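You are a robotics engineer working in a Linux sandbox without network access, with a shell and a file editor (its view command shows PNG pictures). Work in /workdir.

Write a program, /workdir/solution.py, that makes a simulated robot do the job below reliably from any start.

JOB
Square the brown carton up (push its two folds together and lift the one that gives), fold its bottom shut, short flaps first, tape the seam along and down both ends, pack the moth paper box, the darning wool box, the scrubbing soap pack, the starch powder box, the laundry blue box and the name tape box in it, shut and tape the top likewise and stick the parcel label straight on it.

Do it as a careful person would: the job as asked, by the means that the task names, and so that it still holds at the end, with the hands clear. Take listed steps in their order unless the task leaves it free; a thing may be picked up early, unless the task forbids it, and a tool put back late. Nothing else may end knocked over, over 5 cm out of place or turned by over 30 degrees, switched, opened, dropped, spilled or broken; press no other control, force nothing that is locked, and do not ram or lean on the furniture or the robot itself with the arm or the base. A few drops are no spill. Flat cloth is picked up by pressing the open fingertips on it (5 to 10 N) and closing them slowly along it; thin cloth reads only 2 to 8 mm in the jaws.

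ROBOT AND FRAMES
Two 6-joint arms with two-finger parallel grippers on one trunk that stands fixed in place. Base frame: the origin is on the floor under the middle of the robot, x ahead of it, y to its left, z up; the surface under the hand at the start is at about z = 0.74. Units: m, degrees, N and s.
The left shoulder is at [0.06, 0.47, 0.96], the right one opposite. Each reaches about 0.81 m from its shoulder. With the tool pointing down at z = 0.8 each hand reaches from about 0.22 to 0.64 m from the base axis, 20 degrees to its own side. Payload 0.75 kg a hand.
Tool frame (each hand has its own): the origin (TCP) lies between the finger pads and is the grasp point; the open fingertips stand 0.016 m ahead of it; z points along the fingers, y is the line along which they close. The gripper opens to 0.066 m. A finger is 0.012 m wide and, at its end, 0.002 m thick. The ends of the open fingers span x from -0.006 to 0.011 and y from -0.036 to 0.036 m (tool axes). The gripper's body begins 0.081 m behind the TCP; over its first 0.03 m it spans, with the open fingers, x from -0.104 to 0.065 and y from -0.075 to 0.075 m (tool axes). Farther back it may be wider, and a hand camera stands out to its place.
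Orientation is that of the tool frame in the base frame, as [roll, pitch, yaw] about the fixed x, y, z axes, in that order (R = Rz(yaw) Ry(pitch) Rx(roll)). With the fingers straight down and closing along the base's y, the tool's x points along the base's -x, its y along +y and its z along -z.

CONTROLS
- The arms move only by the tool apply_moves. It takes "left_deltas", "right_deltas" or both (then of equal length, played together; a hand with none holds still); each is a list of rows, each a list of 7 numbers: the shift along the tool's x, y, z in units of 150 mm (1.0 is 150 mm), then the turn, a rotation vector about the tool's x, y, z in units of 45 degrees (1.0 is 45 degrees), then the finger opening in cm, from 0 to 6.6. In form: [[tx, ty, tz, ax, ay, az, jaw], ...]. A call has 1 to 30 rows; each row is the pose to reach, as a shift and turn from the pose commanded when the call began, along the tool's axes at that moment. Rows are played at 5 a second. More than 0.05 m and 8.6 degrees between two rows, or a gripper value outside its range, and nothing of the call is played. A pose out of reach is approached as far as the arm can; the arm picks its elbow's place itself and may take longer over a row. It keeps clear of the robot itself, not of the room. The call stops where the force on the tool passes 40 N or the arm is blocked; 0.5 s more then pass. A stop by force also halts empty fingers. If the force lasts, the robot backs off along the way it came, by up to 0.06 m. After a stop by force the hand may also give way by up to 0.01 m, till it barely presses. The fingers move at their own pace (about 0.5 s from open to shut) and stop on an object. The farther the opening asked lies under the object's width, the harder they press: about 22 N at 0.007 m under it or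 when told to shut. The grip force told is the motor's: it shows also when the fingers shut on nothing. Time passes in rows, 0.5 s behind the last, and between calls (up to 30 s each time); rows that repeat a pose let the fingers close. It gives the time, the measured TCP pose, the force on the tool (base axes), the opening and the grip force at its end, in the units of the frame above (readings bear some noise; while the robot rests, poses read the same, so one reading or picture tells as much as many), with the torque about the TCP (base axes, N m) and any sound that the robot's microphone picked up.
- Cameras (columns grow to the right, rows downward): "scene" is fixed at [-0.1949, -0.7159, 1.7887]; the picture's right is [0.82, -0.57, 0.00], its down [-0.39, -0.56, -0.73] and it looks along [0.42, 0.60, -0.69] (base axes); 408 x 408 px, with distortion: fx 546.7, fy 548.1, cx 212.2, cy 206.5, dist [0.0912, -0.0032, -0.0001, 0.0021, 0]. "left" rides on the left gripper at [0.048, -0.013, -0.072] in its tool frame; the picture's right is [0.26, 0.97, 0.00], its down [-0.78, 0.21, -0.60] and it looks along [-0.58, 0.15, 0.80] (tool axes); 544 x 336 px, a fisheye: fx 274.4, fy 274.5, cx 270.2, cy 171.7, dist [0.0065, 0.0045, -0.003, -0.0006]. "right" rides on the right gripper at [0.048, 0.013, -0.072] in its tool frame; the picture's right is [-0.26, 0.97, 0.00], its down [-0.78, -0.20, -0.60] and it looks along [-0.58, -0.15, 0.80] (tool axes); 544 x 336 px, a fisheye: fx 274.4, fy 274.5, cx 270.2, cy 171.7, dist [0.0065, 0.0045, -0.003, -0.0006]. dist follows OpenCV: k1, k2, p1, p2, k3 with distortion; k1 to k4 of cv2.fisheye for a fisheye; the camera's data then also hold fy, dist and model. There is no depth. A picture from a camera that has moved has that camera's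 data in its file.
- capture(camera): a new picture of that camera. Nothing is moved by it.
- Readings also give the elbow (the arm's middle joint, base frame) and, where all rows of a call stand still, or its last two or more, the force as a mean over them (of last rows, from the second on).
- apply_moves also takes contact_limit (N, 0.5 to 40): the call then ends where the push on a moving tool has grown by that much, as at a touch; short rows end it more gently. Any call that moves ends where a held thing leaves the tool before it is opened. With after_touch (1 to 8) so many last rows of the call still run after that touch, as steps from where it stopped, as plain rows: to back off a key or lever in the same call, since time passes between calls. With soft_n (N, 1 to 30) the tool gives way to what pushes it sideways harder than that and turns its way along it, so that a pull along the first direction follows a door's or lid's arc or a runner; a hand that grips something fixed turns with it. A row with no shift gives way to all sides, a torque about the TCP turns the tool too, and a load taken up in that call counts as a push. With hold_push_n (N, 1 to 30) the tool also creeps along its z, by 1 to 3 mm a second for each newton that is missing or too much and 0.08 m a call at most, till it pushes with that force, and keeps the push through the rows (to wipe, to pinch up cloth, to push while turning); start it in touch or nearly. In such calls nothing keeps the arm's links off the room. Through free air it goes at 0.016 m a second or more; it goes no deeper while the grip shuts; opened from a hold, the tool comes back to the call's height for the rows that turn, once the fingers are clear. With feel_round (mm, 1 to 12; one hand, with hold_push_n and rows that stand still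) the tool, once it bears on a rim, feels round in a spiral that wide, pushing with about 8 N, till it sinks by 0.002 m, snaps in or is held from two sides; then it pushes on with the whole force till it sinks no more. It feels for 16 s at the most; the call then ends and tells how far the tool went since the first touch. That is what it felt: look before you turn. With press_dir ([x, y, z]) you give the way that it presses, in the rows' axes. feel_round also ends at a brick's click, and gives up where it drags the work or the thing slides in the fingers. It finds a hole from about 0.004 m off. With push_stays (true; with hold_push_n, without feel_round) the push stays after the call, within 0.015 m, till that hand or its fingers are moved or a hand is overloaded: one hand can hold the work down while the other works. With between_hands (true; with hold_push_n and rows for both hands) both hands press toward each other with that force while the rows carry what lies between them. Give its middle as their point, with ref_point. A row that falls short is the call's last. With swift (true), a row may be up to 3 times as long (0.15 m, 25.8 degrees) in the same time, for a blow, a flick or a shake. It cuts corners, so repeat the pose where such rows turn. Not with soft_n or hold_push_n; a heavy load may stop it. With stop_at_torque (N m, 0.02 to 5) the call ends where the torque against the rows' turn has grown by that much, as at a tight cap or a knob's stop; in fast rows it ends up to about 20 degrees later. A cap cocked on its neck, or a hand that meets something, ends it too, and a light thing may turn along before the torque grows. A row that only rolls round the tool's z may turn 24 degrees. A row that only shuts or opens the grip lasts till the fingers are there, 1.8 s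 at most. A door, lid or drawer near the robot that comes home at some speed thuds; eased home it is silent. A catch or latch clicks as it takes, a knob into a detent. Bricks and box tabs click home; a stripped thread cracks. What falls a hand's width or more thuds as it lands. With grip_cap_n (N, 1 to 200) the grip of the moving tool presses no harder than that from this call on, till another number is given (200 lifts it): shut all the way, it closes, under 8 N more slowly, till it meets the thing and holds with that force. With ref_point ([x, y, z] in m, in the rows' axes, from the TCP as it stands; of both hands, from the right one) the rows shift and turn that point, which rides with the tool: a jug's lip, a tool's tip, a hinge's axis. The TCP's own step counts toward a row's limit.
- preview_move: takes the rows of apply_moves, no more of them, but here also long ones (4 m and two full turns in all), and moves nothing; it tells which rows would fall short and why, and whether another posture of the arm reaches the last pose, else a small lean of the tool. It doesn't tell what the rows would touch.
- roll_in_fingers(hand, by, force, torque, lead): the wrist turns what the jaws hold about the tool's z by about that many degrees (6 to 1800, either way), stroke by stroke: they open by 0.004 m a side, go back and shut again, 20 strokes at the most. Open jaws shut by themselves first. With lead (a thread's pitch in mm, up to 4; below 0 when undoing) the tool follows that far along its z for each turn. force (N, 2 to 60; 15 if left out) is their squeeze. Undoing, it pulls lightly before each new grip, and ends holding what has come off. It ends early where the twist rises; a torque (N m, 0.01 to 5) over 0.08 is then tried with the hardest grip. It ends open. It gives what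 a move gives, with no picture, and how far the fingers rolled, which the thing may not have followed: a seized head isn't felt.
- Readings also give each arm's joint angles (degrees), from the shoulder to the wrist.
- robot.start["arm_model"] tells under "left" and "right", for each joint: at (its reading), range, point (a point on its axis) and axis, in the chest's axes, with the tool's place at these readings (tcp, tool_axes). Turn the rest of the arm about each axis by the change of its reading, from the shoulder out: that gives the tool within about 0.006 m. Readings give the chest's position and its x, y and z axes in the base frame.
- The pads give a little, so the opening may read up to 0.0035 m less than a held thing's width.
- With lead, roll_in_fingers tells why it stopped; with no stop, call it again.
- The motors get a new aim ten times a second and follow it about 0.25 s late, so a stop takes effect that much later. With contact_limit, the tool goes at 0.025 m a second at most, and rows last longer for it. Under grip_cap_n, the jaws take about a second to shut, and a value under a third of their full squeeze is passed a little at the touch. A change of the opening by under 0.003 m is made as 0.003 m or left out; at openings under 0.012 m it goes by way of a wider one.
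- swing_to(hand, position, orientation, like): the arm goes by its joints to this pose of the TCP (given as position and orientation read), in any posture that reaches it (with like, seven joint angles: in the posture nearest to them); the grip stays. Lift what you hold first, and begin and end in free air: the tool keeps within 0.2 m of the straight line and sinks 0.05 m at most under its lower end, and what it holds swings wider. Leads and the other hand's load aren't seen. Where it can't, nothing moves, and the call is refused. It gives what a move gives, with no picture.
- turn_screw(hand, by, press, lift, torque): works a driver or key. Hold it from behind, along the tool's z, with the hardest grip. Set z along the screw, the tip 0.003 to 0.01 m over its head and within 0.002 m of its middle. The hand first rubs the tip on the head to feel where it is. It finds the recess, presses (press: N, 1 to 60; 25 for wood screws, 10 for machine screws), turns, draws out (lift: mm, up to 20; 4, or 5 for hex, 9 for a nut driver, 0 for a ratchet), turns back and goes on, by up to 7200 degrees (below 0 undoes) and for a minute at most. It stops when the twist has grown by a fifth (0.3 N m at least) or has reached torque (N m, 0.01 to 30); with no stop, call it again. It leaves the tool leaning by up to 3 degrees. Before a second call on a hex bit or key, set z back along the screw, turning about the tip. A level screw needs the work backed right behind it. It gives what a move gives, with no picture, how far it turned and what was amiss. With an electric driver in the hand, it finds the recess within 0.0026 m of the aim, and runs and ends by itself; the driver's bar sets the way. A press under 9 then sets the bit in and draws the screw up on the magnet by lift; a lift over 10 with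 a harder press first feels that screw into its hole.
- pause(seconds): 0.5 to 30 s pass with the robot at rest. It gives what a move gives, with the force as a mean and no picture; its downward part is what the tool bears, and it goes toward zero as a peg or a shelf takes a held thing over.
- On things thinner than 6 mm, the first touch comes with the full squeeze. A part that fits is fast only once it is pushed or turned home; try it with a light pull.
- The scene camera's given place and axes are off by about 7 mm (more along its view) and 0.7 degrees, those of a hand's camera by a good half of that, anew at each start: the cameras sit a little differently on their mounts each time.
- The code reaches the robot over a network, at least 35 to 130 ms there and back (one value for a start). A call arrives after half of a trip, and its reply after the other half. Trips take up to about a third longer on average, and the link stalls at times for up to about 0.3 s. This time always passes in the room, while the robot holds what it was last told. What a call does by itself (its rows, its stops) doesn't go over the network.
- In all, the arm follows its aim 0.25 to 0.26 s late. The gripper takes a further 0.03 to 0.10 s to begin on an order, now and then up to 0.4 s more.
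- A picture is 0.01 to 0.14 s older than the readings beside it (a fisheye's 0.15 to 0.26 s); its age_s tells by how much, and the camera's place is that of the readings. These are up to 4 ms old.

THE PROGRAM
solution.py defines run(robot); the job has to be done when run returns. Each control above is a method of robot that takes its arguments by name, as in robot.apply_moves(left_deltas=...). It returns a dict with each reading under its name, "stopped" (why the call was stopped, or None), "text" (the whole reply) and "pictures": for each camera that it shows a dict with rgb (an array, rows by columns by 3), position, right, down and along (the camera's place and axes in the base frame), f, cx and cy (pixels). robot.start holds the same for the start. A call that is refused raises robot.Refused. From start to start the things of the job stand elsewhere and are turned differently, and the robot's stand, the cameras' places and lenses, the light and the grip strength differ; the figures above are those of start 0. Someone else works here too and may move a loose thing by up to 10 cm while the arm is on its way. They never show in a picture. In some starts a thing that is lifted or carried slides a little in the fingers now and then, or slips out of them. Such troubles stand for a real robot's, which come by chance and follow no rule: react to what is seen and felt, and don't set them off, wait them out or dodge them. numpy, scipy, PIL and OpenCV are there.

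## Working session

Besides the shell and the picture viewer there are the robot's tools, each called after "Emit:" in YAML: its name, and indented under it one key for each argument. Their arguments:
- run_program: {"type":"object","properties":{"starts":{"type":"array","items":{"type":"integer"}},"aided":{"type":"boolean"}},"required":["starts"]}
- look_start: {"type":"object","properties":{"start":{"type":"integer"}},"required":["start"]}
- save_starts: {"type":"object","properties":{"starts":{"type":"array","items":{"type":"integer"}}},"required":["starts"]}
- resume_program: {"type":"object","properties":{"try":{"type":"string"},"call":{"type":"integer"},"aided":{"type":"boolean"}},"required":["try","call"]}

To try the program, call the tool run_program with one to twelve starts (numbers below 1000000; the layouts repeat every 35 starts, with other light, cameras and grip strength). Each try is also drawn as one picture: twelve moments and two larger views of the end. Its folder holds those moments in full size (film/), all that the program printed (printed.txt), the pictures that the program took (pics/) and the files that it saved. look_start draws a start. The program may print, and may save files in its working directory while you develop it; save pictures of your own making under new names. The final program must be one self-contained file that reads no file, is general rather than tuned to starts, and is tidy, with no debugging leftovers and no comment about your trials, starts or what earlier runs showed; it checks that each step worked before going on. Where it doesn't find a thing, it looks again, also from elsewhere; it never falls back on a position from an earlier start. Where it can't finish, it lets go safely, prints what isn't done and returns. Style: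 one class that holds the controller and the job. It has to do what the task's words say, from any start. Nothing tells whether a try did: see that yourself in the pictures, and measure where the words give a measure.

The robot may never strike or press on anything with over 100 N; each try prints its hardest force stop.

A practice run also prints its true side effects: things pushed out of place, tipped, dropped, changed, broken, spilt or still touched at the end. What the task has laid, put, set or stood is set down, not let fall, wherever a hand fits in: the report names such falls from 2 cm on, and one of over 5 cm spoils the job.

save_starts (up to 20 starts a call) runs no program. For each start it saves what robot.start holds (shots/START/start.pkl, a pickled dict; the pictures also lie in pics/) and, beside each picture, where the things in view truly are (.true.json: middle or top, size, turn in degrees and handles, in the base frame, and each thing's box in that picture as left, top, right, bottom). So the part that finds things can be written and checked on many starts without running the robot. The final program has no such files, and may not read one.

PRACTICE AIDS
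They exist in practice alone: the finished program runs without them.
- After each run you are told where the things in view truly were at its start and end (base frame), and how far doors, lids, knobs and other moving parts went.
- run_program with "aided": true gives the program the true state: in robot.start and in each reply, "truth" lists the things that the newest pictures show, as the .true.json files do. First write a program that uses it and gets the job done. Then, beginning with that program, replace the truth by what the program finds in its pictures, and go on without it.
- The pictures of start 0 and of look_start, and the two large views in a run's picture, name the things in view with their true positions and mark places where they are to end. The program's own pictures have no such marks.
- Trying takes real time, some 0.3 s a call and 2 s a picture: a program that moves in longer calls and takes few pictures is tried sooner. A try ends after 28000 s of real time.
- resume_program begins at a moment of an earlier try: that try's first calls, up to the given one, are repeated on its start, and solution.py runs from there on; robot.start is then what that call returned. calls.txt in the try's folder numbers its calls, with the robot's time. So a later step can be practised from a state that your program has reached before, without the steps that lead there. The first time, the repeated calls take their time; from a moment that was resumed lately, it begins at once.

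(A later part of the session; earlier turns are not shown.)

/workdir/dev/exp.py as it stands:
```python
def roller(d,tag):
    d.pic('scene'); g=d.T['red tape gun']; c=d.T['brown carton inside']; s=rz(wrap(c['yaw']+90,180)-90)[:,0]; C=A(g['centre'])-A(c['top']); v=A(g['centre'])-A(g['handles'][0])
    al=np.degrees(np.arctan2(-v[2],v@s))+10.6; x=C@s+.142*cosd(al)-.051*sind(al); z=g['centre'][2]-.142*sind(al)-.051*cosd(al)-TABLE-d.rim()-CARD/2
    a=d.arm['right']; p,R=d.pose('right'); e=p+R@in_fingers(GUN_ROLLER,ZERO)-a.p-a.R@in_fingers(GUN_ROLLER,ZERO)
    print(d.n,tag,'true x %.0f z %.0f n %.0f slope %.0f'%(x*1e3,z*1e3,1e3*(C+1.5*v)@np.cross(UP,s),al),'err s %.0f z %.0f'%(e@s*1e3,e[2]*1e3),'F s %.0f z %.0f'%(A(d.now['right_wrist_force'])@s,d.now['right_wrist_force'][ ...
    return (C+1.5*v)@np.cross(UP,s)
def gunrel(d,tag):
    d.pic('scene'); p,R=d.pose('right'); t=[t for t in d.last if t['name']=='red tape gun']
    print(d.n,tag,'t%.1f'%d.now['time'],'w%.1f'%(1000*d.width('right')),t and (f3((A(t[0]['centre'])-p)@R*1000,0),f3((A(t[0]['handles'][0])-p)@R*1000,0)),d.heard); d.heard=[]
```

```bash
cd /workdir; cat src/62_square.py src/66_pack.py src/90_run.py
```

```text
    # ------------------------------------------------------------ squaring and turning the carton

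    def at_carton(self, path, hand="left"):
        x, y, yaw = self.carton.pose
        return placed(path, x, y, yaw + 180 * HANDS.index(hand))

    def squaring_yaw(self):
        """The direction in which the flat carton has to lie for both hands to reach its folds."""
        yaw = self.carton.pose[2]
        return yaw if -110 < yaw < -68 else np.clip(yaw, -98, -80)

    def twist_flat(self):
        """Turn the flat carton where it lies, by pushing its folds at opposite corners."""
        (x, y, start), goal = self.carton.pose, self.squaring_yaw()
        heights = np.full(2, TABLE)

        def stage(yaw, gap, up):
            reach = rz(yaw) @ vec(-(LONG + SHORT) / 2 - gap, np.copysign(0.1, start - goal), 0)
            return fold_aims(yaw, vec(x, y, heights[0] + up) + reach, vec(x, y, heights[1] + up) - reach, (-10, -10))

        self.travel(*pair([stage(start, 0.015, 0.1), stage(start, 0.015, 0), stage(goal, 0, 0)]))
        self.move(*stage(start, 0.015, 0.02))
        self.settle(*HANDS)
        for index, hand in enumerate(HANDS):
            self.touch(hand, -0.035 * UP)
            heights[index] = self.point(hand, TIP_EDGE)[2]
        self.move(*stage(start, 0.015, 0.003))
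        self.settle(*HANDS)
        self.move(*pair(stage(yaw, 0, 0.003) for yaw in np.linspace(start, goal, 6)), step=0.006)
        self.move(*pair([stage(goal, 0.012, 0.01), stage(goal, 0.012, 0.1)]))
        self.expect(pose=vec(x, y, goal))

    def left_fold(self):
        x, y, yaw = self.carton.pose
        return vec(x, y, TABLE) - (LONG + SHORT * cosd(self.carton.wall)) / 2 * rz(yaw)[:, 0]

    def squaring_slide(self, yaw):
        """How the carton is slid toward the work place while it is first raised."""
        along = rz(yaw)[:, 0]
        slide = vec(*(self.bench - self.carton.pose)[:2], 0) + SHORT * cosd(self.carton.wall) / 2 * along
        return slide + max(0, 0.08 - slide @ along) * along

    def plant(self):
        """Set the left fingertips on the table below them; gives their place."""
        self.settle(*HANDS)
        self.touch("left", -0.035 * UP)
        place = self.point("left", TIP_EDGE)
        self.go("left", Aim(push=-3 * UP))
        return place

    def span(self):
        return np.linalg.norm(self.point("left", TIP_EDGE) - self.point("right", TIP_EDGE))

    def prise(self, height):
        """Push the folds of the flat carton together and lift the right one, so that it stays a little open."""
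        start, yaw = self.carton.wall, self.carton.pose[2]
        along, far, _ = rz(yaw).T
        fold, fingers = self.left_fold() - 0.03 * far, partial(fold_aims, yaw)

        def rise(angle):
            return SHORT * (along * cosd(angle) + UP * sind(angle))

        left, right = fold - 0.008 * along, fold + (LONG + 0.01) * along + rise(start - 2)
        self.travel(*pair(fingers(left + up * UP, right + up * UP) for up in (0.1, 0.02)))
        self.move(*fingers(left + 0.02 * UP, right + 0.025 * UP))
        left = self.plant()
        if start < 6:
            self.touch("right", -0.05 * UP)
            right[2] = self.point("right", TIP_EDGE)[2] + height
            self.shift("right", 0.008 * UP)
        self.go("right", [fingers(left, right - k * along)[1] for k in (0, 0.005)], step=0.004)
        self.settle("right")
        self.go("right", fingers(left, right - 0.022 * along, push=3 * along)[1], step=0.004)
        right[:2] = self.point("right", TIP_EDGE)[:2]
        self.move(Aim(push=13 * along - 3 * UP), fingers(left, right, push=(22 if start < 12 else 5) * along)[1])
        span, slide = self.span(), ZERO

        def stage(angle, force, leans=(0, 0), share=0.0, up=0.006):
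            tip, offset = right - 0.005 * along + rise(max(angle, start)) - rise(start), share * slide
            return fingers(left + up * UP + offset, tip + offset, leans, force * unit(tip - left))

        def swing(*stages):
            self.move(*pair(stage(*values) for values in stages), step=0.008, swivel=3)

        for leans in ((0, 0), (-10, -10), (8, -10), (8, 8), (-10, 8), (0, 0)) if start < 12 else ():
            swing((start + 12, 22, leans, 0, 0.005))
            if span - self.span() > 0.002:
                break
        swing((24, 12), (35, 7, (0, 0), 0, 0.008))
        if start > 12 or span - self.span() > 0.008:
            slide = self.squaring_slide(yaw)
            swing((55, 4, (8, -8), 0.5, 0.012), (72, 3, (18, -12), 1, 0.012), (88, 3, (25, -12), 1, 0.012))
            self.call("pause", seconds=2)
            swing((70, 2, (18, -12), 1, 0.012), (50, 2, (8, -8), 1, 0.01), (32, 1, (0, -4), 1, 0.008))
            self.expect(pose=self.carton.pose + (*(slide - 0.01 * along)[:2], 0), wall=max(start, 22))
        swing((self.carton.wall - 8, 0, (0, 0), 1))
        self.move(*([Aim(self.arm[hand].p + SIDE[hand] * 0.015 * along + up * UP) for up in (0.005, 0.12)] for hand in HANDS))

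    def overbend(self, seconds):
        """Raise the right fold till the carton leans to the left, and hold it there so that the creases set."""
        start, yaw = self.carton.wall, self.carton.pose[2]
        along, fold = rz(yaw)[:, 0], self.left_fold()

        def fork(angles, force=1.0):
            return placed([fork_aim(angle, force) for angle in angles], *fold[:2], yaw)

        stop = fold_aims(yaw, fold - 0.01 * along, ZERO, (27, 0))[0]
        first = fork([start], 0)[0]
        beside = first._replace(p=first.p + 0.045 * along + 0.003 * UP)
        self.travel([raised(stop, 0.1), stop], [raised(beside, 0.08), beside, *fork([93, 137])])
        self.move(raised(stop, 0.02), beside)
        fold = self.plant()
        if self.go("right", fork(np.linspace(start, 93, 8)), step=0.008):
            raise Failed("the carton does not give")
        self.go("left", [Aim(self.arm["left"].p - back * along + up * UP, push=ZERO) for back, up in ((0.03, 0.02), (0.12, 0.16))])
        if self.now["right_wrist_force"][2] < 3:
            raise Failed("the carton slid away")
        self.go("right", fork(np.linspace(93, 137, 8)), step=0.01)
        self.call("pause", seconds=seconds)
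        self.go("right", fork(range(130, 89, -8), 0.2), step=0.012)
        self.shift("right", 0.03 * along + 0.06 * UP, 5.0, ZERO)
        self.expect(pose=vec(*(fold + (LONG / 2 + CARD) * along)[:2], yaw), wall=90)

    def square(self):
        heights, seconds = itertools.cycle((0.002, 0.004, 0.0, 0.006, 0.001, 0.003)), 6
        for _ in range(9):
            self.see_carton(walls=(2, 20, 45, 70, 90))
            if self.carton.wall > 84:
                return
            if self.carton.wall > 12 and self.left_fold()[1] < self.bench[1] + LONG / 2 + 0.04:
                self.overbend(seconds)
                seconds = min(30, 2 * seconds)
                continue
            self.make_room()
            if self.carton.wall < 6 and self.squaring_yaw() != self.carton.pose[2]:
                self.twist_flat()
            else:
                self.prise(next(heights))
        raise Failed("the carton does not stay square")

    def handle(self, attitude, roll, hold):
        """Squeeze the carton between the hands, turn it to an attitude and set it down at the work place."""
        carton = self.carton
        start, first = carton.pose.copy(), carton.attitude
        start[2] = self.bench[2] + wrap(start[2] - self.bench[2], 180)

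        def stage(share, up=0.0, gap=0.0, force=0.0):
            now = first + share * (attitude - first)
            height = up - carton_plates(now, 90, carton.flaps)[..., 2].min()
            return [placed(squeeze_aim(hand, now, roll, hold, height, gap, force), *(start + share * (self.bench - start)))
                    for hand in HANDS]

        lift = 0.015 if attitude != first else 0.005
        carrying = [stage(share, lift, 0, 13) for share in np.linspace(0, 1, 10)]
        self.travel(*pair([stage(0, 0.08, 0.04), stage(0, 0, 0.02), *carrying]))
        self.move(*stage(0, 0, 0.02))
        self.settle(*HANDS)
        self.move(*pair([stage(0), stage(0, force=13)]), step=0.008)
        self.move(*pair(carrying), step=0.015)
        self.move(*stage(1, force=13), step=0.005)
        self.move(*pair([stage(1), stage(1, 0, 0.03)]), step=0.01)
        self.move(*stage(1, 0.1, 0.05))
        self.expect(pose=self.bench.copy(), attitude=attitude, wall=90)

    def centre_carton(self):
        """See the carton, and bring it back to the work place if it has strayed; gives the views."""
        for _ in range(4):
            views = self.see_carton()
            off, attitude = self.carton.pose - self.bench, self.carton.attitude
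            if np.linalg.norm(off[:2]) < 0.025 and off[0] < 0.018 and abs(wrap(off[2], 180)) < 8:
                return views
            if abs(wrap(off[2], 180)) > 45:
                self.swivel(LONG, 0.06, wrap(self.carton.pose[2], 180))
            else:
                self.handle(attitude, *((90, ZERO) if attitude == INVERTED else (-90, 0.028 * Y)))
        raise Failed("the carton does not stay at the work place")

    def turn_to(self, goal):
        """Tip the carton over, in quarter turns about its length, till it has this attitude."""
        possible = ()
        for _ in range(7):
            self.see_carton((55,), possible)
            now = self.carton.attitude
            if now == goal:
                return
            if goal == INVERTED and self.carton.wall < 84:
                self.square()
            possible = now, now + np.clip(goal - now, -90, 90)
            self.attempt(self.handle, possible[1], *((-90, vec(0, 0.03, 0.05)) if possible[1] == UPRIGHT else (90, 0.05 * UP)))
        raise Failed("the carton does not turn over")

    def swivel(self, span, lever, start):
        """Turn the carton where it stands, between two fingertips on walls `span` apart, till these face the hands."""
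        def stage(azimuth, gap=0.0, up=0.0):
            distance = span / 2 + 0.0055 + gap + 0.008 * cosd(azimuth)
            return placed(couple_aims(azimuth, distance, lever, self.rim() - 0.03 + up), *self.carton.pose[:2], 0)

        path = [stage(start, 0.02, 0.06), stage(start, 0.02), *map(stage, np.linspace(start, 92, 10)),
                stage(92, 0.02), stage(92, 0.03, 0.06)]
        self.travel(*pair(path))
        self.move(*path[1])
        self.settle(*HANDS)
        self.move(*pair(path[2:-2]), step=0.012)
        self.move(*pair(path[-2:]))
        self.expect(pose=vec(*self.carton.pose[:2], self.bench[2] if span == LONG else 0))

    def spin(self):
        """Turn the carton end for end."""
        self.swivel(SHORT, 0.09, wrap(self.carton.pose[2] + 90, 180))
        self.swivel(LONG, 0.06, 0)

    # ------------------------------------------------------------ packing

    def contains(self, views, name):
        """Whether an item's colour shows inside the open carton."""
        inside = set_down([resting(cuboid((LONG - 0.02, SHORT - 0.02, 0.04)))], *self.carton.pose)
        opening = set_down([cuboid((LONG, SHORT, 0.001), HEIGHT * UP)], *self.carton.pose)
        return sum((patches(view, ITEMS[name][0]).cells & (beyond(view, inside, view.rays) < 0)
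                    & (beyond(view, opening, view.rays) < 0)).sum() for view in views) > 20

    def put_in(self, name):
        if not self.ready(name):
            self.make_room()
        easy, hand, grip = self.packing_choice(name, self.blocks[name])
        if easy < 0:
            raise Failed(f"the {name} is out of reach")
        self.take_item(name, hand, grip)
        block, (along, across, below) = self.blocks[name], SLOTS[name] * vec(-SIDE[hand], -SIDE[hand], 1)
        height, flip = block.top - TABLE, rz(heading(grip.R[:, 2]))

        def at(x, share, z, tilt):
            turned = rx(np.copysign(tilt, across)) @ flip
            return self.at_carton(Aim(vec(x, share * across, z) + turned @ (grip.p - UP * height / 2), turned @ grip.R), hand)

        z = 2 * CARD + below + block.size[1] / 2 * sind(20) + height / 2 * cosd(20)
        path = [at(0.4 * along - 0.07, 0, 0.24, 0), at(0.4 * along - 0.02, 0.25, 0.225, 5), at(0.6 * along, 0.6, 0.16, 15),
                at(along, 1, z + 0.04 + 0.03 * (not below), 20), at(along, 1, z + 0.012, 20), at(along, 1, z, 20)]
        self.travel(**{hand: path})
        self.check_hold(hand)
        self.go(hand, path[1:5], step=0.015)
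        self.lower(hand, path[5])
        self.release(hand, 100 * block.size[1] + 0.9)
        self.go(hand, path[3::-1], step=0.015)

    def pack(self):
        """Put the items in, one after the other, and see each lie inside."""
        self.spread_flaps()
        for name in [name for name in ITEMS if name in self.blocks]:
            for _ in range(7):
                signs = self.attempt(self.put_in, name) + self.contains(self.spread_flaps(), name)
                if signs == 2 or signs == 1 and not self.spot(name):
                    break
            else:
                raise Failed(f"the {name} is not in the carton")
            del self.blocks[name]
            self.stranded.discard(name)

    # ------------------------------------------------------------ the label

    def label_place(self):
        """Where the label belongs: along the seam on the near flap, its gripped end to the right."""
        x, y, yaw = self.carton.pose
        return vec(*(rz(yaw) @ vec(0.04, -0.042, 0))[:2] + (x, y), yaw + 180)

    def plan_label(self):
        """The plainest pinch that both takes the label off the feeder and lays it on the carton."""
        below = self.blocks["carton"]._replace(top=TABLE + SHUT_HEIGHT - 0.012)
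        pinches = itertools.product((0, 15, -15, 30, -30, 45, -45), (20, 30, 40, 50), (1, -1))
        pinches = sorted(pinches, key=lambda pinch: abs(pinch[0]) / 1.5 + pinch[1])
        for least, (skew, pitch, roll) in itertools.product((0.5, 0), pinches):
            if (merit("right", placed(label_way_off(skew, pitch, roll), *self.blocks[LABEL].pose), self.obstacles(LABEL, "feeder")) > least
                    and merit("right", placed(label_way_down(skew, roll), *self.label_place()), [below, *self.obstacles("carton")]) > least):
                return skew, pitch, roll
        raise Failed("the label is out of reach")

    def take_label(self):
        self.withdraw("left")
        self.seek(LABEL)
        skew, pitch, roll = self.plan_label()
        before, pinch, *away = path = placed(label_way_off(skew, pitch, roll), *self.blocks[LABEL].pose)
        self.travel(right=[raised(before, 0.06), *path])
        self.go("right", before)
        self.settle("right")
        self.go("right", pinch, step=0.006)
        self.settle("right")
        self.grip("right", 0, 6, grip_cap_n=200)
        self.hold("right", points=vec(*itertools.product((-0.04, 0.04), (-0.03 * roll,), (0.12,))))
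        self.go("right", away[0]._replace(jaw=0), step=0.005)
        self.go("right", away[1]._replace(jaw=0), step=0.01)
        return label_way_down(skew, roll)

    def see_label(self, held):
        """How far the label, held above its place or lying on it, is off that place: x and y in its axes, and its turn."""
        x, y, yaw = self.label_place()
        view = self.look("left", vec(x, y, TABLE + SHUT_HEIGHT + 0.06 * held), 0.28, (20, 35))
        grip = vec(0.057 - 0.102 * cosd(36), 0, SHUT_HEIGHT + 0.102 * sind(36) + 0.04) if held else vec(-0.045, 0, SHUT_HEIGHT)

        def shape(off):
            sheet = cuboid((*LABEL_SIZE, 0.0005), 0.045 * X) @ ry(off[3]).T + grip
            return set_down([sheet @ rz(off[2]).T + (*off[:2], 0)], x, y, yaw)

        score, off = fit([view], "white", shape, [vec(0, 0, turned, 36 * held) for turned in (0, -20, 20)],
                         vec(0.015, 0.015, 12, 8 if held else 0.5))
        return off[:3] if score > 0.65 else None

    def dab(self, *places):
        """Press the label on with the left hand's open fingertips, at these places along it; they stay on the last."""
        def at(x, up, force=0.0):
            return placed(aim(vec(x, 0, SHUT_HEIGHT + up), rz(180) @ leaning(30), TIP, 4.2, -force * UP), *self.label_place())

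        if not self.arm["left"].push.any():
            self.travel(left=[at(places[0], 0.05)])
        for x in places:
            self.shift("left", 0.015 * UP, push=ZERO)
            self.go("left", at(x, 0.015))
            self.settle("left")
            self.go("left", [at(x, 0.002), at(x, -0.002, 7)], step=0.005)

    def lay_label(self):
        path, (x, y, yaw) = self.take_label(), self.label_place()
        self.travel(right=placed(path, x, y, yaw))
        self.settle("right")
        off = self.see_label(held=True)
        if off is not None:
            (x, y, _), yaw = vec(x, y, 0) - rz(yaw - off[2]) @ vec(*off[:2], 0), yaw - off[2]
        path = placed(path, x, y, yaw)
        self.go("right", path[0])
        self.settle("right")
        self.go("right", path[1:], step=0.006)
        self.dab(0.04, 0.003)
        self.release("right", 0.8)
        back = -unit(path[-1].R[:, 2] * (1, 1, 0))
        self.shift("right", 0.03 * back, step=0.005)
        self.shift("right", 0.08 * back + 0.06 * UP)

    def stick_label(self):
        self.see_carton()
        if self.see_label(held=False) is None:
            self.lay_label()
        self.dab(-0.022, -0.045)
        self.shift("left", 0.08 * UP, push=ZERO)
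        self.see_carton()
        off = self.see_label(held=False)
        if off is None:
            raise Failed("the label is not on the carton")
        if abs(off[2]) > 5:
            print("The label is not straight.")

    # ------------------------------------------------------------ the job

    def return_gun(self):
        """Put the gun back where it was found; the parcel makes way if it has to."""
        if self.gun_home.gap(self.blocks["carton"]) < 0.04:
            self.bench = self.bench + (0, 0.08, 0)
            self.centre_carton()
        self.gun_place = self.gun_home
        self.stow_gun()

    def run(self):
        steps = [("find the things", self.survey), ("make room", self.make_room), ("square the carton", self.square),
                 ("turn it bottom up", self.turn_to, INVERTED), ("fold the bottom", self.fold_flaps), ("tape the bottom", self.tape),
                 ("make room", self.make_room), ("turn it upright", self.turn_to, UPRIGHT), ("pack it", self.pack),
                 ("fold the top", self.fold_flaps), ("tape the top", self.tape), ("stick the label on", self.stick_label),
                 ("put the tape gun back", self.return_gun)]
        try:
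            while steps:
                self.insist(*steps[0][1:])
                steps.pop(0)
        except (Failed, self.robot.Refused) as trouble:
            print(f"Stopped: {trouble}. Not done: {', '.join(step[0] for step in steps)}.")
        self.finish()

    def finish(self):
        """Let go of everything and take the hands away."""
        for step in (self.let_go, lambda: self.withdraw("left"), lambda: self.withdraw("right")):
            try:
                step()
            except (Failed, self.robot.Refused) as trouble:
                print(f"While clearing the hands: {trouble}.")


def run(robot):
    Packer(robot).run()
```

```bash
cd /workdir; cat dev/tail.py dev/mk.sh dev/logs.sh; sed -n '/^def trial/,$p' solution.py; ls runs | tail -12
```

```text
# ======================================================================= practice only
import pickle, json, os, builtins, traceback
A=np.array
def print(*a,**k):
    if os.path.exists('.link'):
        with open('log.txt','a') as f: builtins.print(*a,file=f)
    else: builtins.print(*a,**k)
def f3(v,n=3): return '['+' '.join(f'{x:.{n}f}' for x in v)+']'
def conv(x,out):
    if out and isinstance(x,(Block,Aim)): return ('@'+type(x).__name__,*x)
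    if not out and type(x) is tuple and x and isinstance(x[0],str) and x[0][0]=='@': return globals()[x[0][1:]](*x[1:])
    if callable(x): return None
    if type(x) is dict: return {k:conv(v,out) for k,v in x.items()}
    if type(x) is list: return [conv(v,out) for v in x]
    if type(x) is SimpleNamespace: return SimpleNamespace(**conv(vars(x),out))
    return x
class Dev(Packer):
    def __init__(s,robot,state=None):
        s.n=0; s.T={}; s.last=[]; s.loud=True; Packer.__init__(s,robot); s.note(robot.start)
        if state:
            st=conv(pickle.load(open('/workdir/runs/'+state+'.state','rb')),False); s.loud=True
            for h in HANDS: vars(s.arm[h]).update(vars(st['arm'][h]))
            vars(s.carton).update(vars(st.pop('carton'))); st.pop('arm'); s.__dict__.update(st)
            s.gun_place=s.gun_place or s.blocks.get(GUN)
            if 'B' in st: s.blocks={k:Block(*b) for k,b in st['B'].items()}
    def note(s,r):
        for t in r.get('truth') or []: s.T[t['name']]=t
    def call(s,name,**kw):
        r=Packer.call(s,name,**kw); s.n+=1; s.note(r); s.reply=r
        if name=='apply_moves':
            x=[l for l in r['text'].split('\n') if not l.startswith(('time','left_','right_','chest','left joints allow','right joints allow','stops so far'))]
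            if x and 'as much as was asked' not in x[0]: print('  >>',s.n,' | '.join(x)[:150])
        return r
    def play(s,tracks,**kw):
        for h,t in tracks.items():
            if not t: return None
            Q=A([s.arm[h].q]+[x[0] for x in t]); w=[]
            if min(margin(q) for q in Q)<1.5: w.append('LIMIT '+f3(min(Q,key=margin),0))
            if np.abs(np.diff(Q,axis=0)).max()>25: w.append('JUMP')
            if max(stretch(h,*forward(h,q)) for q in Q)>REACH-1e-4: w.append('REACH')
            if w: print('  !!',s.n,h,*w)
        q0={h:nearest(h,s.arm[h].q,*s.pose(h)) for h in tracks}; st=Packer.play(s,tracks,**kw)
        with open('data.pkl','ab') as f:
            for h in tracks: a=s.arm[h]; pickle.dump(dict(n=s.n,h=h,st=st,rows=len(tracks[h]),q=a.q,way=a.way,trim=a.trim,push=a.push,q0=q0[h],qm=nearest(h,a.q,*s.pose(h)),qc=nearest(h,a.q,*a.command),F=s.now[h+'_wrist_force']),f)
        if s.film and s.n>=s.film: s.snap('f')
        return st
    film=0
    def save(s,name):
        pickle.dump(conv({k:v for k,v in s.__dict__.items() if k not in('robot','now','reply')},True),open(name+'.state','wb')); print('CHECKPOINT',name,'call',s.n)
    def show(s,tag='',hands=HANDS):
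        for h in ([hands] if isinstance(hands,str) else hands):
            p,R=s.pose(h); a=s.arm[h]
            print(f"{s.n} {tag} {h[0].upper()} p{f3(p)} e{f3((p-a.p)*1000,0)} r{f3(rotvec(R@a.R.T),0)} F{f3(s.now[h+'_wrist_force'],0)} w{s.width(h)*1000:.1f} q{f3(a.q[3:],0)}")
    def capture(s,h):
        v=Packer.capture(s,h); s.last=s.reply.get('truth') or []; cv2.imwrite(f'v{s.n:04d}{h[0]}.png',s.reply['pictures'][h]['rgb'][:,:,::-1])
        pickle.dump(dict(hand=h,q=v.q,pic={k:x for k,x in s.reply['pictures'][h].items() if k!='rgb'},fault=s.arm[h].fault,truth=s.last,way=s.arm[h].way,load=s.arm[h].load,w=s.width(h),tag=getattr(s,'tag','')),open(f'v{s.n:04d}{h[0]}.pkl','wb')); v.n=s.n
        return v
    def pic(s,cam,name=None):
        r=s.call('capture',camera=cam); p=r['pictures'][cam]
        if name: s.keep(p,name,r.get('truth'))
        s.last=r.get('truth') or []
        return p
    def keep(s,p,name,truth=None):
        cv2.imwrite(f'{name}.png',p['rgb'][:,:,::-1]); json.dump({k:(v.tolist() if hasattr(v,'tolist') else v) for k,v in p.items() if k!='rgb'}|{'truth':truth,'read':{k:v for k,v in s.now.items() if k.startswith(('left_','right_'))}},open(name+'.json','w'))
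    def tell(s,tag=''):
        o=[]
        for t in s.last:
            n=t['name']
            if n=='brown carton': o.append(f"C{f3(t['centre'])} yaw{t['yaw']} tilt{t['tilt']}")
            elif n.startswith('brown carton') and 'now' in t and (abs(t['now'])>3 or 'wall' in n): o.append(''.join(w[:2] for w in n.split()[2:4])+f"={t['now']:.0f}")
            elif n=='brown carton inside': o.append('in'+f3(t['top'])+f" y{t['yaw']:.0f}")
            elif n=='red tape gun' and t['centre'][2]>0.772: o.append(f"G{f3(t['centre'])} yaw{t['yaw']} tilt{t['tilt']} h{t.get('handles')}")
        print('   T',tag,' '.join(sorted(o)))
    def wall(s):
        a=[180-t['now'] if 'back' in t['name'] else t['now'] for t in s.last if t['name'].endswith('wall') and 'now' in t]
        return a[0] if a else -1
    def snap(s,name,cams=('scene',)):
        seen={}
        for c in cams: s.pic(c,f'{s.n:03d}_{name}_{c[0]}'); seen.update({t['name']:t for t in s.last})
        s.last=list(seen.values()); s.tell(name)
    def accept(s,name,block):
        ok=Packer.accept(s,name,block); t=s.T.get('red '+name if name==GUN else name)
        if block is None: print('  see',s.n,name[:8],'NONE')
        elif t: print('  see',s.n,name[:8],'ok' if ok else 'REJ',f3(block.centre[:2]),'%.0f'%block.yaw,'err',f3((block.centre[:2]-t['centre'][:2])*1000,0),'%.0f'%wrap(block.yaw-t['yaw'],90),'' if name not in ITEMS or block.size[1]>.04 else 'ON SIDE')
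        else: print('  see',s.n,name[:8],'ok' if ok else 'REJ',f3(block.centre[:2]),'%.0f'%block.yaw)
        return ok
    def see_carton(s,*a,**k):
        V=Packer.see_carton(s,*a,**k); c=s.carton
        print('  carton',s.n,f3(c.pose[:2]),'%.0f'%c.pose[2],'wall %.0f'%c.wall,f3(s.upper_flaps(),0),'views',len(V)); s.tell()
        return V
    def steps(s,text):
        for st in text.split(','):
            st=st.strip(); s.insist(getattr(s,st.split("(")[0]),*(eval("("+st.split("(")[1].replace(";",",").replace(")",",)")) if "(" in st else ()))
    def insist(s,step,*a,**k):
        print(f"--- {step.__name__} call {s.n} t={s.now['time']:.0f}"); r=Packer.insist(s,step,*a,**dict(k,tries=s.TRIES))
        if step!=s.let_go and not any(x.put_back for x in s.arm.values()): s.save(f"c{s.n}")
        return r
    TRIES=3
    def travel(s,*a,**k):
        if s.n>s.LIMIT: raise KeyboardInterrupt
        return Packer.travel(s,*a,**k)
    LIMIT=1500
    def put_in(s,name):
        print('  put_in',name,s.n); Packer.put_in(s,name); s.save(f"c{s.n}")
    def contains(s,views,name):
        r=Packer.contains(s,views,name); t=s.T.get(name)
        print('  contains',name[:8],r,t and (f3(t['centre']),t['yaw'],t.get('tilt')))
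        s.tried=getattr(s,'tried',())+(name,); return r
    def taped(s,h):
        r=Packer.taped(s,h); print('  taped',s.n,h,r); return r
    def see_seat(s):
        r=Packer.see_seat(s); print('  seat',s.n,f3(r)); return r
    def seek_gun(s):
        r=Packer.seek_gun(s); t=s.T.get('red tape gun')
        if r: print('  handle',s.n,f3(r[0]+.064*r[1]),'%.0f'%heading(r[1]),t and (t.get('handles'),t['yaw'],t['tilt']))
        return r
    def tape_end(s):
        print('  tape_end',s.n); s.save(f"c{s.n}"); Packer.tape_end(s)
    def see_label(s,held):
        r=Packer.see_label(s,held); print('  label',s.n,held,r is not None and f3(r)); return r

def run(robot):
    try: trial(robot)
    except BaseException as e: print('CRASH','\n'.join(l for l in traceback.format_exc().split('\n') if '~~' not in l and '^^' not in l)[-900:])
#!/bin/bash
# src/*.py + practice subclass + helper experiments + stdin -> solution.py
cd /workdir; cat src/*.py dev/tail.py dev/exp.py - > solution.py; python3 -c "import solution"
#!/bin/bash
# logs of the newest run number (all starts); N = lines, R = run glob
cd /workdir; n=${R:-$(ls runs | sort | tail -1 | cut -d_ -f1)}; for R in runs/${n}*; do echo "== $R"; grep -v CHECKP $R/log.txt | sed 's/; the commanded pose.*//' | uniq | cut -c1-${W:-150} | tail -${N:-60}; grep -A12 Traceback $R/printed.txt | tail -8; done
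def trial(robot):
    d=Dev(robot,'082_start5/c186'); d.n=186; d.LIMIT=520
    for x,z,sl in ((.16,-.05,105),(.2,.1,100),(.2,0,80)):
        d.take_gun()
        p=d.at_carton([roller_aim(vec(x,0,d.rim()+z),sl,ZERO)]); d.travel(right=p); d.grip('right',6,8); d.grip('right',0)
        d.let_go(); d.snap('dropped'); print(d.T['red tape gun'])
        d.stow_gun(); d.snap('stowed'); print(d.n,d.T['red tape gun'],f3(d.gun_place.pose))
085_start22
086_start22
087_start22
088_start22
089_start22
090_start22
091_start22
092_start22
093_start22
094_start5
095_start5
096_start5
```

```bash
cd /workdir; cat src/20_camera.py src/30_models.py
```

```text
# ---------------------------------------------------------------- hand cameras

# How far an arm may truly be from its readings: six joints (degrees), its camera's place (mm) and axes (degrees).
FAULT_SPREAD = vec(2, 0.7, 1, 4, 2.5, 3, 3, 3, 3, 0.3, 0.3, 0.3)
GRID = np.s_[2::4, 2::4]


def grown(mask, size):
    return cv2.dilate(mask.astype(np.uint8), np.ones((size, size), np.uint8)) > 0


def shrunk(mask, size):
    return ~grown(~mask, size)


def opened(mask, size):
    """The mask without its thin parts."""
    return mask & grown(shrunk(mask, size + 1), size + 3)


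def hulls(mask):
    """The mask with each of its patches filled out to its convex hull."""
    filled = np.zeros(mask.shape, np.uint8)
    for contour in cv2.findContours(mask.astype(np.uint8), cv2.RETR_EXTERNAL, cv2.CHAIN_APPROX_SIMPLE)[0]:
        hull = cv2.convexHull(contour)
        cv2.fillPoly(filled, [hull if cv2.contourArea(hull) < 3 * cv2.contourArea(contour) else contour], 1)
    return filled > 0


def colours(rgb):
    """Masks of the things' colours, and of the dark grey of the robot, which may hide them."""
    h, s, v = cv2.split(cv2.cvtColor(cv2.GaussianBlur(rgb.astype(np.float32) / 255, (3, 3), 0.7), cv2.COLOR_RGB2HSV))

    def tone(first, last, saturation, value=0.2):
        return ((h - first) % 360 < (last - first) % 360) & (s > saturation) & (v > value)

    green, white, red = tone(80, 180, 0.09), (s < 0.16) & (v > 0.62), tone(350, 14, 0.45)
    vivid = green & (s > (np.median(s[green]) if green.any() else 0.2) + 0.11)
    printed = {"green": vivid, "purple": tone(245, 300, 0.2), "blue": tone(195, 240, 0.3), "red": red,
               "yellow": tone(42, 80, 0.65) | tone(47, 80, 0.52) | tone(56, 80, 0.38), "pink": tone(315, 2, 0.17, 0.3) & ~red}
    _, panels, stats, _ = cv2.connectedComponentsWithStats(np.uint8((white | (s < 0.3) & (v > 0.7)) & ~green), connectivity=4)
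    masks = {"table": green & ~vivid, "white": white & ~green, "saturation": s, "gun": hulls(red),
             "grey": grown(shrunk((v < 0.56) & ((s < 0.27) | (s * v < 0.09)) & ~green | (v < 0.15), 5), 5)}
    dark = (v < 0.2) & ~tone(80, 180, 0.09, 0.13)
    for name, mask in printed.items():
        core = shrunk(mask, 3)
        touching = np.bincount(panels[grown(core, 7)], minlength=len(stats))
        own = touching > 1.2 * np.sqrt(stats[:, cv2.CC_STAT_AREA])
        masks[name] = hulls(mask | (panels > 0) & own[panels] | dark & grown(core, 11))
    masks["carton"] = opened(tone(24, 60, 0.24, 0.22) & ~masks["yellow"], 4)
    masks["grey"] |= grown(shrunk(tone(20, 75, 0.2, 0) & (v <= 0.24), 3), 3)
    return masks


def view_of(hand, q, picture):
    """A picture with its camera's place in the tool frame; q are the joint angles as they read."""
    p, R = forward(hand, q)
    camera = Rotation.from_matrix(np.column_stack([picture[key] for key in ("right", "down", "along")])).as_matrix()
    view = SimpleNamespace(hand=hand, q=q, eye=R.T @ (picture["position"] - p), mount=R.T @ camera, patches={},
                           lens=np.array([[picture["f"], 0, picture["cx"]], [0, picture["fy"], picture["cy"]], [0, 0, 1]]),
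                           dist=np.asarray(picture["dist"], float), masks=colours(picture["rgb"]))
    rows, columns = np.indices(picture["rgb"].shape[:2])
    view.rays = rays(view, np.stack([columns[GRID], rows[GRID]], axis=-1))
    return view


def place(view, fault):
    """Set the true place and axes of the view's camera."""
    p, R = forward(view.hand, view.q + fault[:6])
    view.origin, view.axes = p + R @ (view.eye + fault[6:9] / 1000), R @ from_rotvec(fault[9:]) @ view.mount
    return view


def rays(view, pixels):
    """Directions of pixels in the camera's axes."""
    flat = cv2.fisheye.undistortPoints(np.asarray(pixels, float).reshape(-1, 1, 2), view.lens, view.dist)[:, 0]
    directions = np.column_stack([flat, np.ones(len(flat))])
    return directions / np.linalg.norm(directions, axis=1, keepdims=True)


def project(view, points):
    """Pixels of points given in the base frame."""
    x, y, z = np.moveaxis((np.asarray(points) - view.origin) @ view.axes, -1, 0)
    radius = np.hypot(x, y) + 1e-12
    angle = np.minimum(np.arctan2(radius, z), 1.5)
    scale = angle * np.polyval([*view.dist[::-1], 1], angle ** 2) / radius
    return np.stack([x * scale, y * scale], axis=-1) * np.diag(view.lens)[:2] + view.lens[:2, 2]


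def shows(view, colour, points):
    """How much of a colour the points show, and which of them can be seen at all."""
    column, row = np.moveaxis(np.rint(project(view, points)).astype(int), -1, 0)
    height, width = view.masks[colour].shape
    inside = (column >= 0) & (column < width) & (row >= 0) & (row < height)
    column, row = column * inside, row * inside
    return inside * view.masks[colour][row, column], inside & ~view.masks["grey"][row, column]


def patches(view, colour):
    """A colour's patches: their areas and middles, the grid cells they fill and the rays along their borders.

    Borders are left out where the robot or the picture's edge cuts a patch off."""
    if colour not in view.patches:
        mask = shrunk(grown(view.masks[colour], 3), 3).astype(np.uint8)
        cut = np.pad(grown(view.masks["grey"] & (colour != "white"), 7)[3:-3, 3:-3], 3, constant_values=True)
        found, filled = SimpleNamespace(middles=[], border=NOTHING), np.zeros_like(mask)
        hollow = colour == "carton"
        for contour in cv2.findContours(mask, cv2.RETR_LIST if hollow else cv2.RETR_EXTERNAL, cv2.CHAIN_APPROX_NONE)[0]:
            area, contour = cv2.contourArea(contour), contour[:, 0]
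            if area > (600 if hollow else 50):
                along = np.roll(contour, -2, axis=0) - np.roll(contour, 2, axis=0)
                outward = along[:, ::-1] * (-1, 1) / (np.linalg.norm(along, axis=1, keepdims=True) + 1e-9)
                border = rays(view, contour + 0.45 * outward)
                found.middles.append((area, unit(border.mean(axis=0))))
                found.border = np.vstack([found.border, border[~cut[contour[:, 1], contour[:, 0]]][::2]])
                cv2.drawContours(filled, [contour], 0, 1, cv2.FILLED)
        found.cells = (filled & mask if hollow else filled)[GRID].ravel() > 0
        view.patches[colour] = found
    return view.patches[colour]


def beyond(view, solids, directions):
    """How many pixels the rays pass outside the silhouette of some convex solids; negative inside."""
    distances = []
    for corners in solids:
        corners = (corners - view.origin) @ view.axes
        middle = unit(corners.mean(axis=0))
        flat = corners[:, :2] - np.outer(corners @ middle, middle[:2])
        hull = corners[cv2.convexHull(np.float32(flat / np.maximum(corners @ middle, 1e-3)[:, None]), returnPoints=False)[:, 0]]
        planes = np.cross(hull, np.roll(hull, -1, axis=0))
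        planes /= np.linalg.norm(planes, axis=1, keepdims=True) * -np.sign(planes.sum(axis=0) @ middle) + 1e-15
        distances.append((directions @ planes.T).max(axis=1))
    return np.min(distances, axis=0) * view.lens[0, 0]


def adjust(residuals, start, spread, scales):
    """Robust least squares on pixel residuals, held near `start` by the given spreads."""
    x = np.array(start, float)
    for scale in scales:
        now = residuals(x)
        slopes = np.column_stack([(residuals(x + step) - now) / 0.01 for step in np.diag(0.01 * spread)])
        weighted = slopes.T * (0.1 / scale ** 2 / (1 + (now / (2 * scale)) ** 2) ** 2)
        x -= spread * np.linalg.solve(weighted @ slopes + np.eye(len(x)), weighted @ now + (x - start) / spread)
    return x


def agreement(views, colour, solids):
    """From 0 to 1: how well a colour fills the silhouette of the solids, and no more."""
    inside, around = [], []
    for view in views:
        cells, distances = patches(view, colour).cells, beyond(view, solids, view.rays)
        hidden = view.masks["grey"][GRID].ravel() & (colour != "white")
        inside.append(cells[(distances < -1.5) & ~hidden])
        around.append(cells[(distances > 1.5) & (distances < 7) & ~hidden])
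    inside, around = np.concatenate(inside), np.concatenate(around)
    return inside.sum() / (len(inside) + 1) * (~around).sum() / (len(around) + 1)


def fit(views, colour, shape, starts, spread, enough=0.9):
    """The best agreement and the values for which `shape` gives it, tried from several starts."""
    best = -1, None
    for x in starts:
        for gate, scales in ((45, (24, 16, 12, 8)), (20, (8, 4, 4)), (7, (2, 2, 1, 1))):
            solids, borders = shape(x), [patches(view, colour).border for view in views]
            borders = [border[np.abs(beyond(view, solids, border)) < gate] for view, border in zip(views, borders)]

            def residuals(values):
                moved = shape(values)
                return np.concatenate([beyond(view, moved, border) for view, border in zip(views, borders)])

            x = adjust(residuals, x, spread, scales)
        best = max(best, (agreement(views, colour, shape(x)), x), key=lambda pair: pair[0])
        if best[0] > enough:
            break
    return best


def spots(views, colour, height, count=3):
    """Where on the table the largest patches of a colour lie, taken at some height above it."""
    found = []
    for view in views:
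        for area, middle in patches(view, colour).middles:
            ray = view.axes @ middle
            reach = (TABLE + height - view.origin[2]) / min(ray[2], -1e-3)
            x, y, _ = view.origin + reach * ray
            if 0.2 < x < 0.8 and abs(y) < 0.85:
                found.append((area * min(reach, 0.5) ** 2, x, y))
    return [(x, y) for _, x, y in sorted(found, reverse=True)[:count]]


MAP = np.stack(np.meshgrid(np.arange(0.1, 0.95, 0.005), np.arange(-0.9, 0.9, 0.005), [TABLE], indexing="ij"), -1)[:, :, 0]


def chart(views, colour):
    """For each cell of the table's plane, the share of the views that see a colour there."""
    hits, seen = np.sum([shows(view, colour, MAP) for view in views], axis=0)
    return hits / np.maximum(seen, 1)


def on_map(mask, points):
    """What a mask over the map holds at these points."""
    cells = np.rint((points[:, :2] - MAP[0, 0, :2]) / 0.005).astype(int)
    inside = ((cells >= 0) & (cells < mask.shape)).all(axis=1)
    return inside & mask[tuple(cells.T * inside)]


def under(block, margin=0.0):
    """The cells of the map that a block covers."""
    return block.distances(MAP.reshape(-1, 3)).reshape(MAP.shape[:2]) < margin


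def largest(mask):
    """The points of the map in its largest connected patch."""
    _, labels, stats, _ = cv2.connectedComponentsWithStats(mask.astype(np.uint8))
    return MAP[labels == 1 + stats[1:, cv2.CC_STAT_AREA].argmax()] if mask.any() else NOTHING


# ---------------------------------------------------------------- the things' shapes

ITEMS = {"moth paper box": ("green", (0.09, 0.054, 0.024)), "darning wool box": ("purple", (0.088, 0.05, 0.03)),
         "scrubbing soap pack": ("yellow", (0.085, 0.052, 0.034)), "starch powder box": ("pink", (0.08, 0.05, 0.038)),
         "laundry blue box": ("blue", (0.075, 0.048, 0.03)), "name tape box": ("red", (0.07, 0.042, 0.026))}
GUN, LABEL = "tape gun", "parcel label"
CUBE = np.array(list(itertools.product((0, 1), repeat=3)), float)
LONG, SHORT, HEIGHT, FLAP, CARD = 0.24, 0.17, 0.101, 0.0855, 0.0035
SHUT_HEIGHT = HEIGHT + 2 * CARD
LABEL_SIZE, FEEDER_TOP = (0.114, 0.076), 0.075
# The carton's axes run along its long walls, from its bottom to its top, and from its front to its back wall.
# Its attitude is its turn about the first of them, starting from how it lies at first.
LYING, INVERTED, UPRIGHT = 0, -90, 90
BOTTOM, TOP = 0, 1
LONG_FLAPS, SHORT_FLAPS = np.s_[0::2], np.s_[1::2]


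def cuboid(size, centre=(0, 0, 0)):
    return (CUBE - 0.5) * size + centre


def carton_plates(attitude, wall, flaps):
    """Walls and flaps of the carton about its middle; flaps holds four angles for each end."""
    long_side, short_side, axis = vec(LONG, 0, 0), SHORT * vec(cosd(wall), 0, sind(wall)), vec(0, 1, 0)
    corner, plates = -(long_side + short_side) / 2, []
    for index, side in enumerate((long_side, short_side, -long_side, -short_side)):
        along = unit(side)
        out = vec(along[2], 0, -along[0])
        plates.append(corner - axis * HEIGHT / 2 + CUBE @ [side, axis * HEIGHT, out * CARD])
        for end, angle in zip((-axis, axis), flaps[:, index]):
            hinge = corner + along * 0.004 + out * CARD / 2 + end * (HEIGHT / 2 - CARD * (index % 2))
            reach, face = end * cosd(angle) - out * sind(angle), out * cosd(angle) + end * sind(angle)
            plates.append(hinge - face * CARD / 2 + CUBE @ [side - along * 0.008, reach * FLAP, face * CARD])
        corner = corner + side
    return np.array(plates) @ rx(attitude).T


def resting(solids):
    return solids - UP * solids[..., 2].min()


def set_down(solids, x, y, yaw):
    R = rz(yaw)
    return [corners @ R.T + (x, y, TABLE) for corners in solids]


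def measure_carton(views, attitude, starts, guess):
    """The agreement, pose, wall angle and flap angles that fit the views best; only flaps that stand up are measured."""
    free = np.zeros((2, 4), bool)
    free[int(attitude == UPRIGHT)] = attitude != LYING
    free &= guess < 75
    flaps = guess.copy()

    def shape(x):
        flaps[free] = x[4:]
        return set_down(resting(carton_plates(attitude, x[3], flaps)), *x[:3])

    spread = vec(0.03, 0.03, 15, 20 if attitude == LYING else 3, *[12] * free.sum())
    score, x = fit(views, "carton", shape, [vec(*start, *guess[free]) for start in starts], spread, 0.87)
    flaps[free] = x[4:]
    return score, x[:3], x[3], flaps


# The red parts of the gun as it lies on its side, nose along x: its handle and the hub of its roll.
HANDLE_SIZE = (0.1275, 0.02, 0.03)
GUN_SHAPE = [cuboid(HANDLE_SIZE, (-0.0897, -0.0176, 0.028)),
             np.array([(0.034 + 0.0357 * cosd(a), 0.009 + 0.0357 * sind(a), 0.053) for a in range(0, 360, 15)])]
GUN_SIZE = (0.307, 0.125, 0.058)
LABEL_SHAPE = [cuboid((*LABEL_SIZE, 0.0005), (0, 0, FEEDER_TOP))]


def forms(name):
    """A thing's colour, and its solids and size for each way in which it may rest."""
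    if name == GUN:
        return "gun", [(GUN_SHAPE, GUN_SIZE)]
    if name == LABEL:
        return "white", [(LABEL_SHAPE, (*LABEL_SIZE, FEEDER_TOP))]
    colour, (length, width, height) = ITEMS[name]
    return colour, [([resting(cuboid(size))], size) for size in ((length, width, height), (length, height, width))]


def in_plain_sight(view, colour, solids):
    """Whether each of the solids is near and shows most of itself."""
    for corners in solids:
        middle = corners.mean(axis=0)
        inner = middle + np.multiply.outer((0.3, 0.7), corners - middle)
        if np.linalg.norm(middle - view.origin) > 0.55 or shows(view, colour, inner)[0].mean() < 0.6:
            return False
    return True


def recognise(views, name, expected=None):
    """The block of a thing that the views show, or None."""
    colour, options = forms(name)
    best = 0.7, None
    for solids, size in options:
        starts = [vec(*expected.pose)] if expected else []
        starts += [vec(x, y, yaw) for x, y in spots(views, colour, 0.7 * size[2], 3 + len(views) // 2)
                   for yaw in range(0, 360 if name == GUN else 180, 45)]
        score, x = fit(views, colour, lambda x: set_down(solids, *x), starts, vec(0.03, 0.03, 30))
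        if score > best[0] and any(in_plain_sight(view, colour, set_down(solids, *x)) for view in views):
            near = expected.yaw if expected and name in ITEMS else 0
            yaw = near + wrap(x[2] - near, 360 if name == GUN else 180)
            best = score, Block(vec(*x[:2], TABLE), yaw, size[:2], TABLE + size[2])
        if best[0] > 0.85:
            break
    return best[1]


def find_handle(views):
    """The free end of the gun's handle and its direction toward the nose, however the gun lies; or None."""
    def shape(x):
        return [cuboid(HANDLE_SIZE) @ (rz(x[3]) @ ry(x[4]) @ rx(x[5])).T + x[:3]]

    def hub_toward(direction):
        points = x[:3] + 0.125 * direction + np.vstack([cuboid(size) for size in np.linspace(0.01, 0.09, 9)])
        return sum(weight * shows(view, colour, points)[0].sum()
                   for view in views for colour, weight in (("gun", 4), ("yellow", 1), ("carton", 1)))

    starts = [vec(x, y, TABLE + 0.04, yaw, 0, 20) for x, y in spots(views, "gun", 0.04, 2 + len(views)) for yaw in range(0, 180, 45)]
    score, x = fit(views, "gun", shape, starts, vec(0.04, 0.04, 0.03, 30, 12, 40))
    if score < 0.72 or not -0.005 < x[2] - TABLE < 0.2:
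        return None
    along = rz(x[3]) @ ry(x[4]) @ X
    along = max((along, -along), key=hub_toward)
    return x[:3] - HANDLE_SIZE[0] / 2 * along, along
```

```bash
cd /workdir; R=096 dev/logs.sh; ls runs/096_start5 | head -80; cat dev/dryall.sh
```

```text
== runs/096_start5
  see 189 tape gun ok [0.572 -0.630] 15 err [-6 -6] -0 
  >> 199 heard: thud
   T dropped C[0.281 0.040 0.876] yaw-84.0 tilt90 babo=53 bawa=92 frbo=53 in[0.368 0.050 0.921] y-84 ribo=90 riwa=88
{'name': 'red tape gun', 'centre': [0.479, -0.275, 0.769], 'size': [0.307, 0.125, 0.058], 'yaw': 66.0, 'tilt': 0, 'foot_top_z': [0.74, 0.798], 'handle
  see 203 tape gun NONE
  see 205 tape gun ok [0.478 -0.277] 66 err [-1 -2] 0 
  see 207 tape gun ok [0.477 -0.279] 66 err [-2 -4] 0 
  see 223 tape gun ok [0.575 -0.631] 15 err [-5 -6] 0 
   T stowed C[0.281 0.040 0.876] yaw-84.0 tilt90 frbo=53 in[0.368 0.050 0.921] y-84 lebo=91 lewa=88
224 {'name': 'red tape gun', 'centre': [0.58, -0.625, 0.769], 'size': [0.307, 0.125, 0.058], 'yaw': 15.0, 'tilt': 0, 'foot_top_z': [0.74, 0.798], 'han
  see 226 tape gun ok [0.574 -0.631] 15 err [-6 -6] 0 
  >> 236 heard: thud
   T dropped C[0.281 0.040 0.876] yaw-84.0 tilt90 G[0.416 -0.310 0.804] yaw90.0 tilt90 h[[0.416, -0.403, 0.825]] babo=53 frbo=53 in[0.368 0.050 0.921]
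{'name': 'red tape gun', 'centre': [0.416, -0.31, 0.804], 'size': [0.307, 0.125, 0.058], 'yaw': 90.0, 'tilt': 90, 'foot_top_z': [0.736, 0.872], 'handl
  see 240 tape gun NONE
  see 242 tape gun NONE
  see 248 tape gun NONE
  handle 248 [0.414 -0.401 0.830] 88 ([[0.416, -0.403, 0.825]], 90.0, 90)
  >> 262 heard: thud
  >> 263 heard: thud, thud
  see 265 tape gun NONE
  see 267 tape gun NONE
  see 269 tape gun NONE
  see 271 tape gun NONE
  see 273 tape gun NONE
  see 275 tape gun NONE
  see 277 tape gun NONE
  see 279 tape gun NONE
  see 281 tape gun NONE
  see 283 tape gun NONE
  see 285 tape gun NONE
  see 287 tape gun NONE
  see 289 tape gun NONE
  see 291 tape gun NONE
CRASH Traceback (most recent call last):
  File "solution.py", line 2168, in run
    try: trial(robot)
  File "solution.py", line 2185, in trial
    d.stow_gun(); d.snap('stowed'); print(d.n,d.T['red tape gun'],f3(d.gun_place.pose))
  File "solution.py", line 1351, in stow_gun
    handle = self.seek_gun()
  File "solution.py", line 2159, in seek_gun
    r=Packer.seek_gun(s); t=s.T.get('red tape gun')
  File "solution.py", line 1159, in seek_gun
    raise Failed("the tape gun was not found")
<run_path>.Failed: the tape gun was not found

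200_dropped_s.json
200_dropped_s.png
223_stowed_s.json
223_stowed_s.png
237_dropped_s.json
237_dropped_s.png
calls.txt
data.pkl
film
film.png
log.txt
pics
printed.txt
solution.py
v0189r.pkl
v0189r.png
v0203r.pkl
v0203r.png
v0205r.pkl
v0205r.png
v0207r.pkl
v0207r.png
v0223r.pkl
v0223r.png
v0226r.pkl
v0226r.png
v0240r.pkl
v0240r.png
v0242r.pkl
v0242r.png
v0244r.pkl
v0244r.png
v0246r.pkl
v0246r.png
v0248r.pkl
v0248r.png
v0265r.pkl
v0265r.png
v0267r.pkl
v0267r.png
v0269r.pkl
v0269r.png
v0271r.pkl
v0271r.png
v0273r.pkl
v0273r.png
v0275r.pkl
v0275r.png
v0277r.pkl
v0277r.png
v0279r.pkl
v0279r.png
v0281l.pkl
v0281l.png
v0283l.pkl
v0283l.png
v0285l.pkl
v0285l.png
v0287l.pkl
v0287l.png
v0289l.pkl
v0289l.png
v0291l.pkl
v0291l.png
#!/bin/bash
cd /workdir; export OMP_NUM_THREADS=1; S=$(cat dev/steps.txt); L=(${@:-$(seq 0 34)}); A=(); B=(); for i in "${!L[@]}"; do (( i%2 )) && A+=(${L[$i]}) || B+=(${L[$i]}); done
(timeout 570 python3 dev/dry.py "$S" ${A[@]} > tmp/d0.txt 2>&1 &  timeout 570 python3 dev/dry.py "$S" ${B[@]} > tmp/d1.txt 2>&1; wait)
sort -n tmp/d0.txt tmp/d1.txt | sed 's/tapR tapR motL darL scrL staL lauL namL tapR tapR/../; s/fold_long_flaps.bend:.-other=-2//g; s/lay_label.take_label:r-feeder=-[0-9]*//; s/lay_label.take_label:r-table=-13//; s/  */ /g' | cut -c1-300
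```

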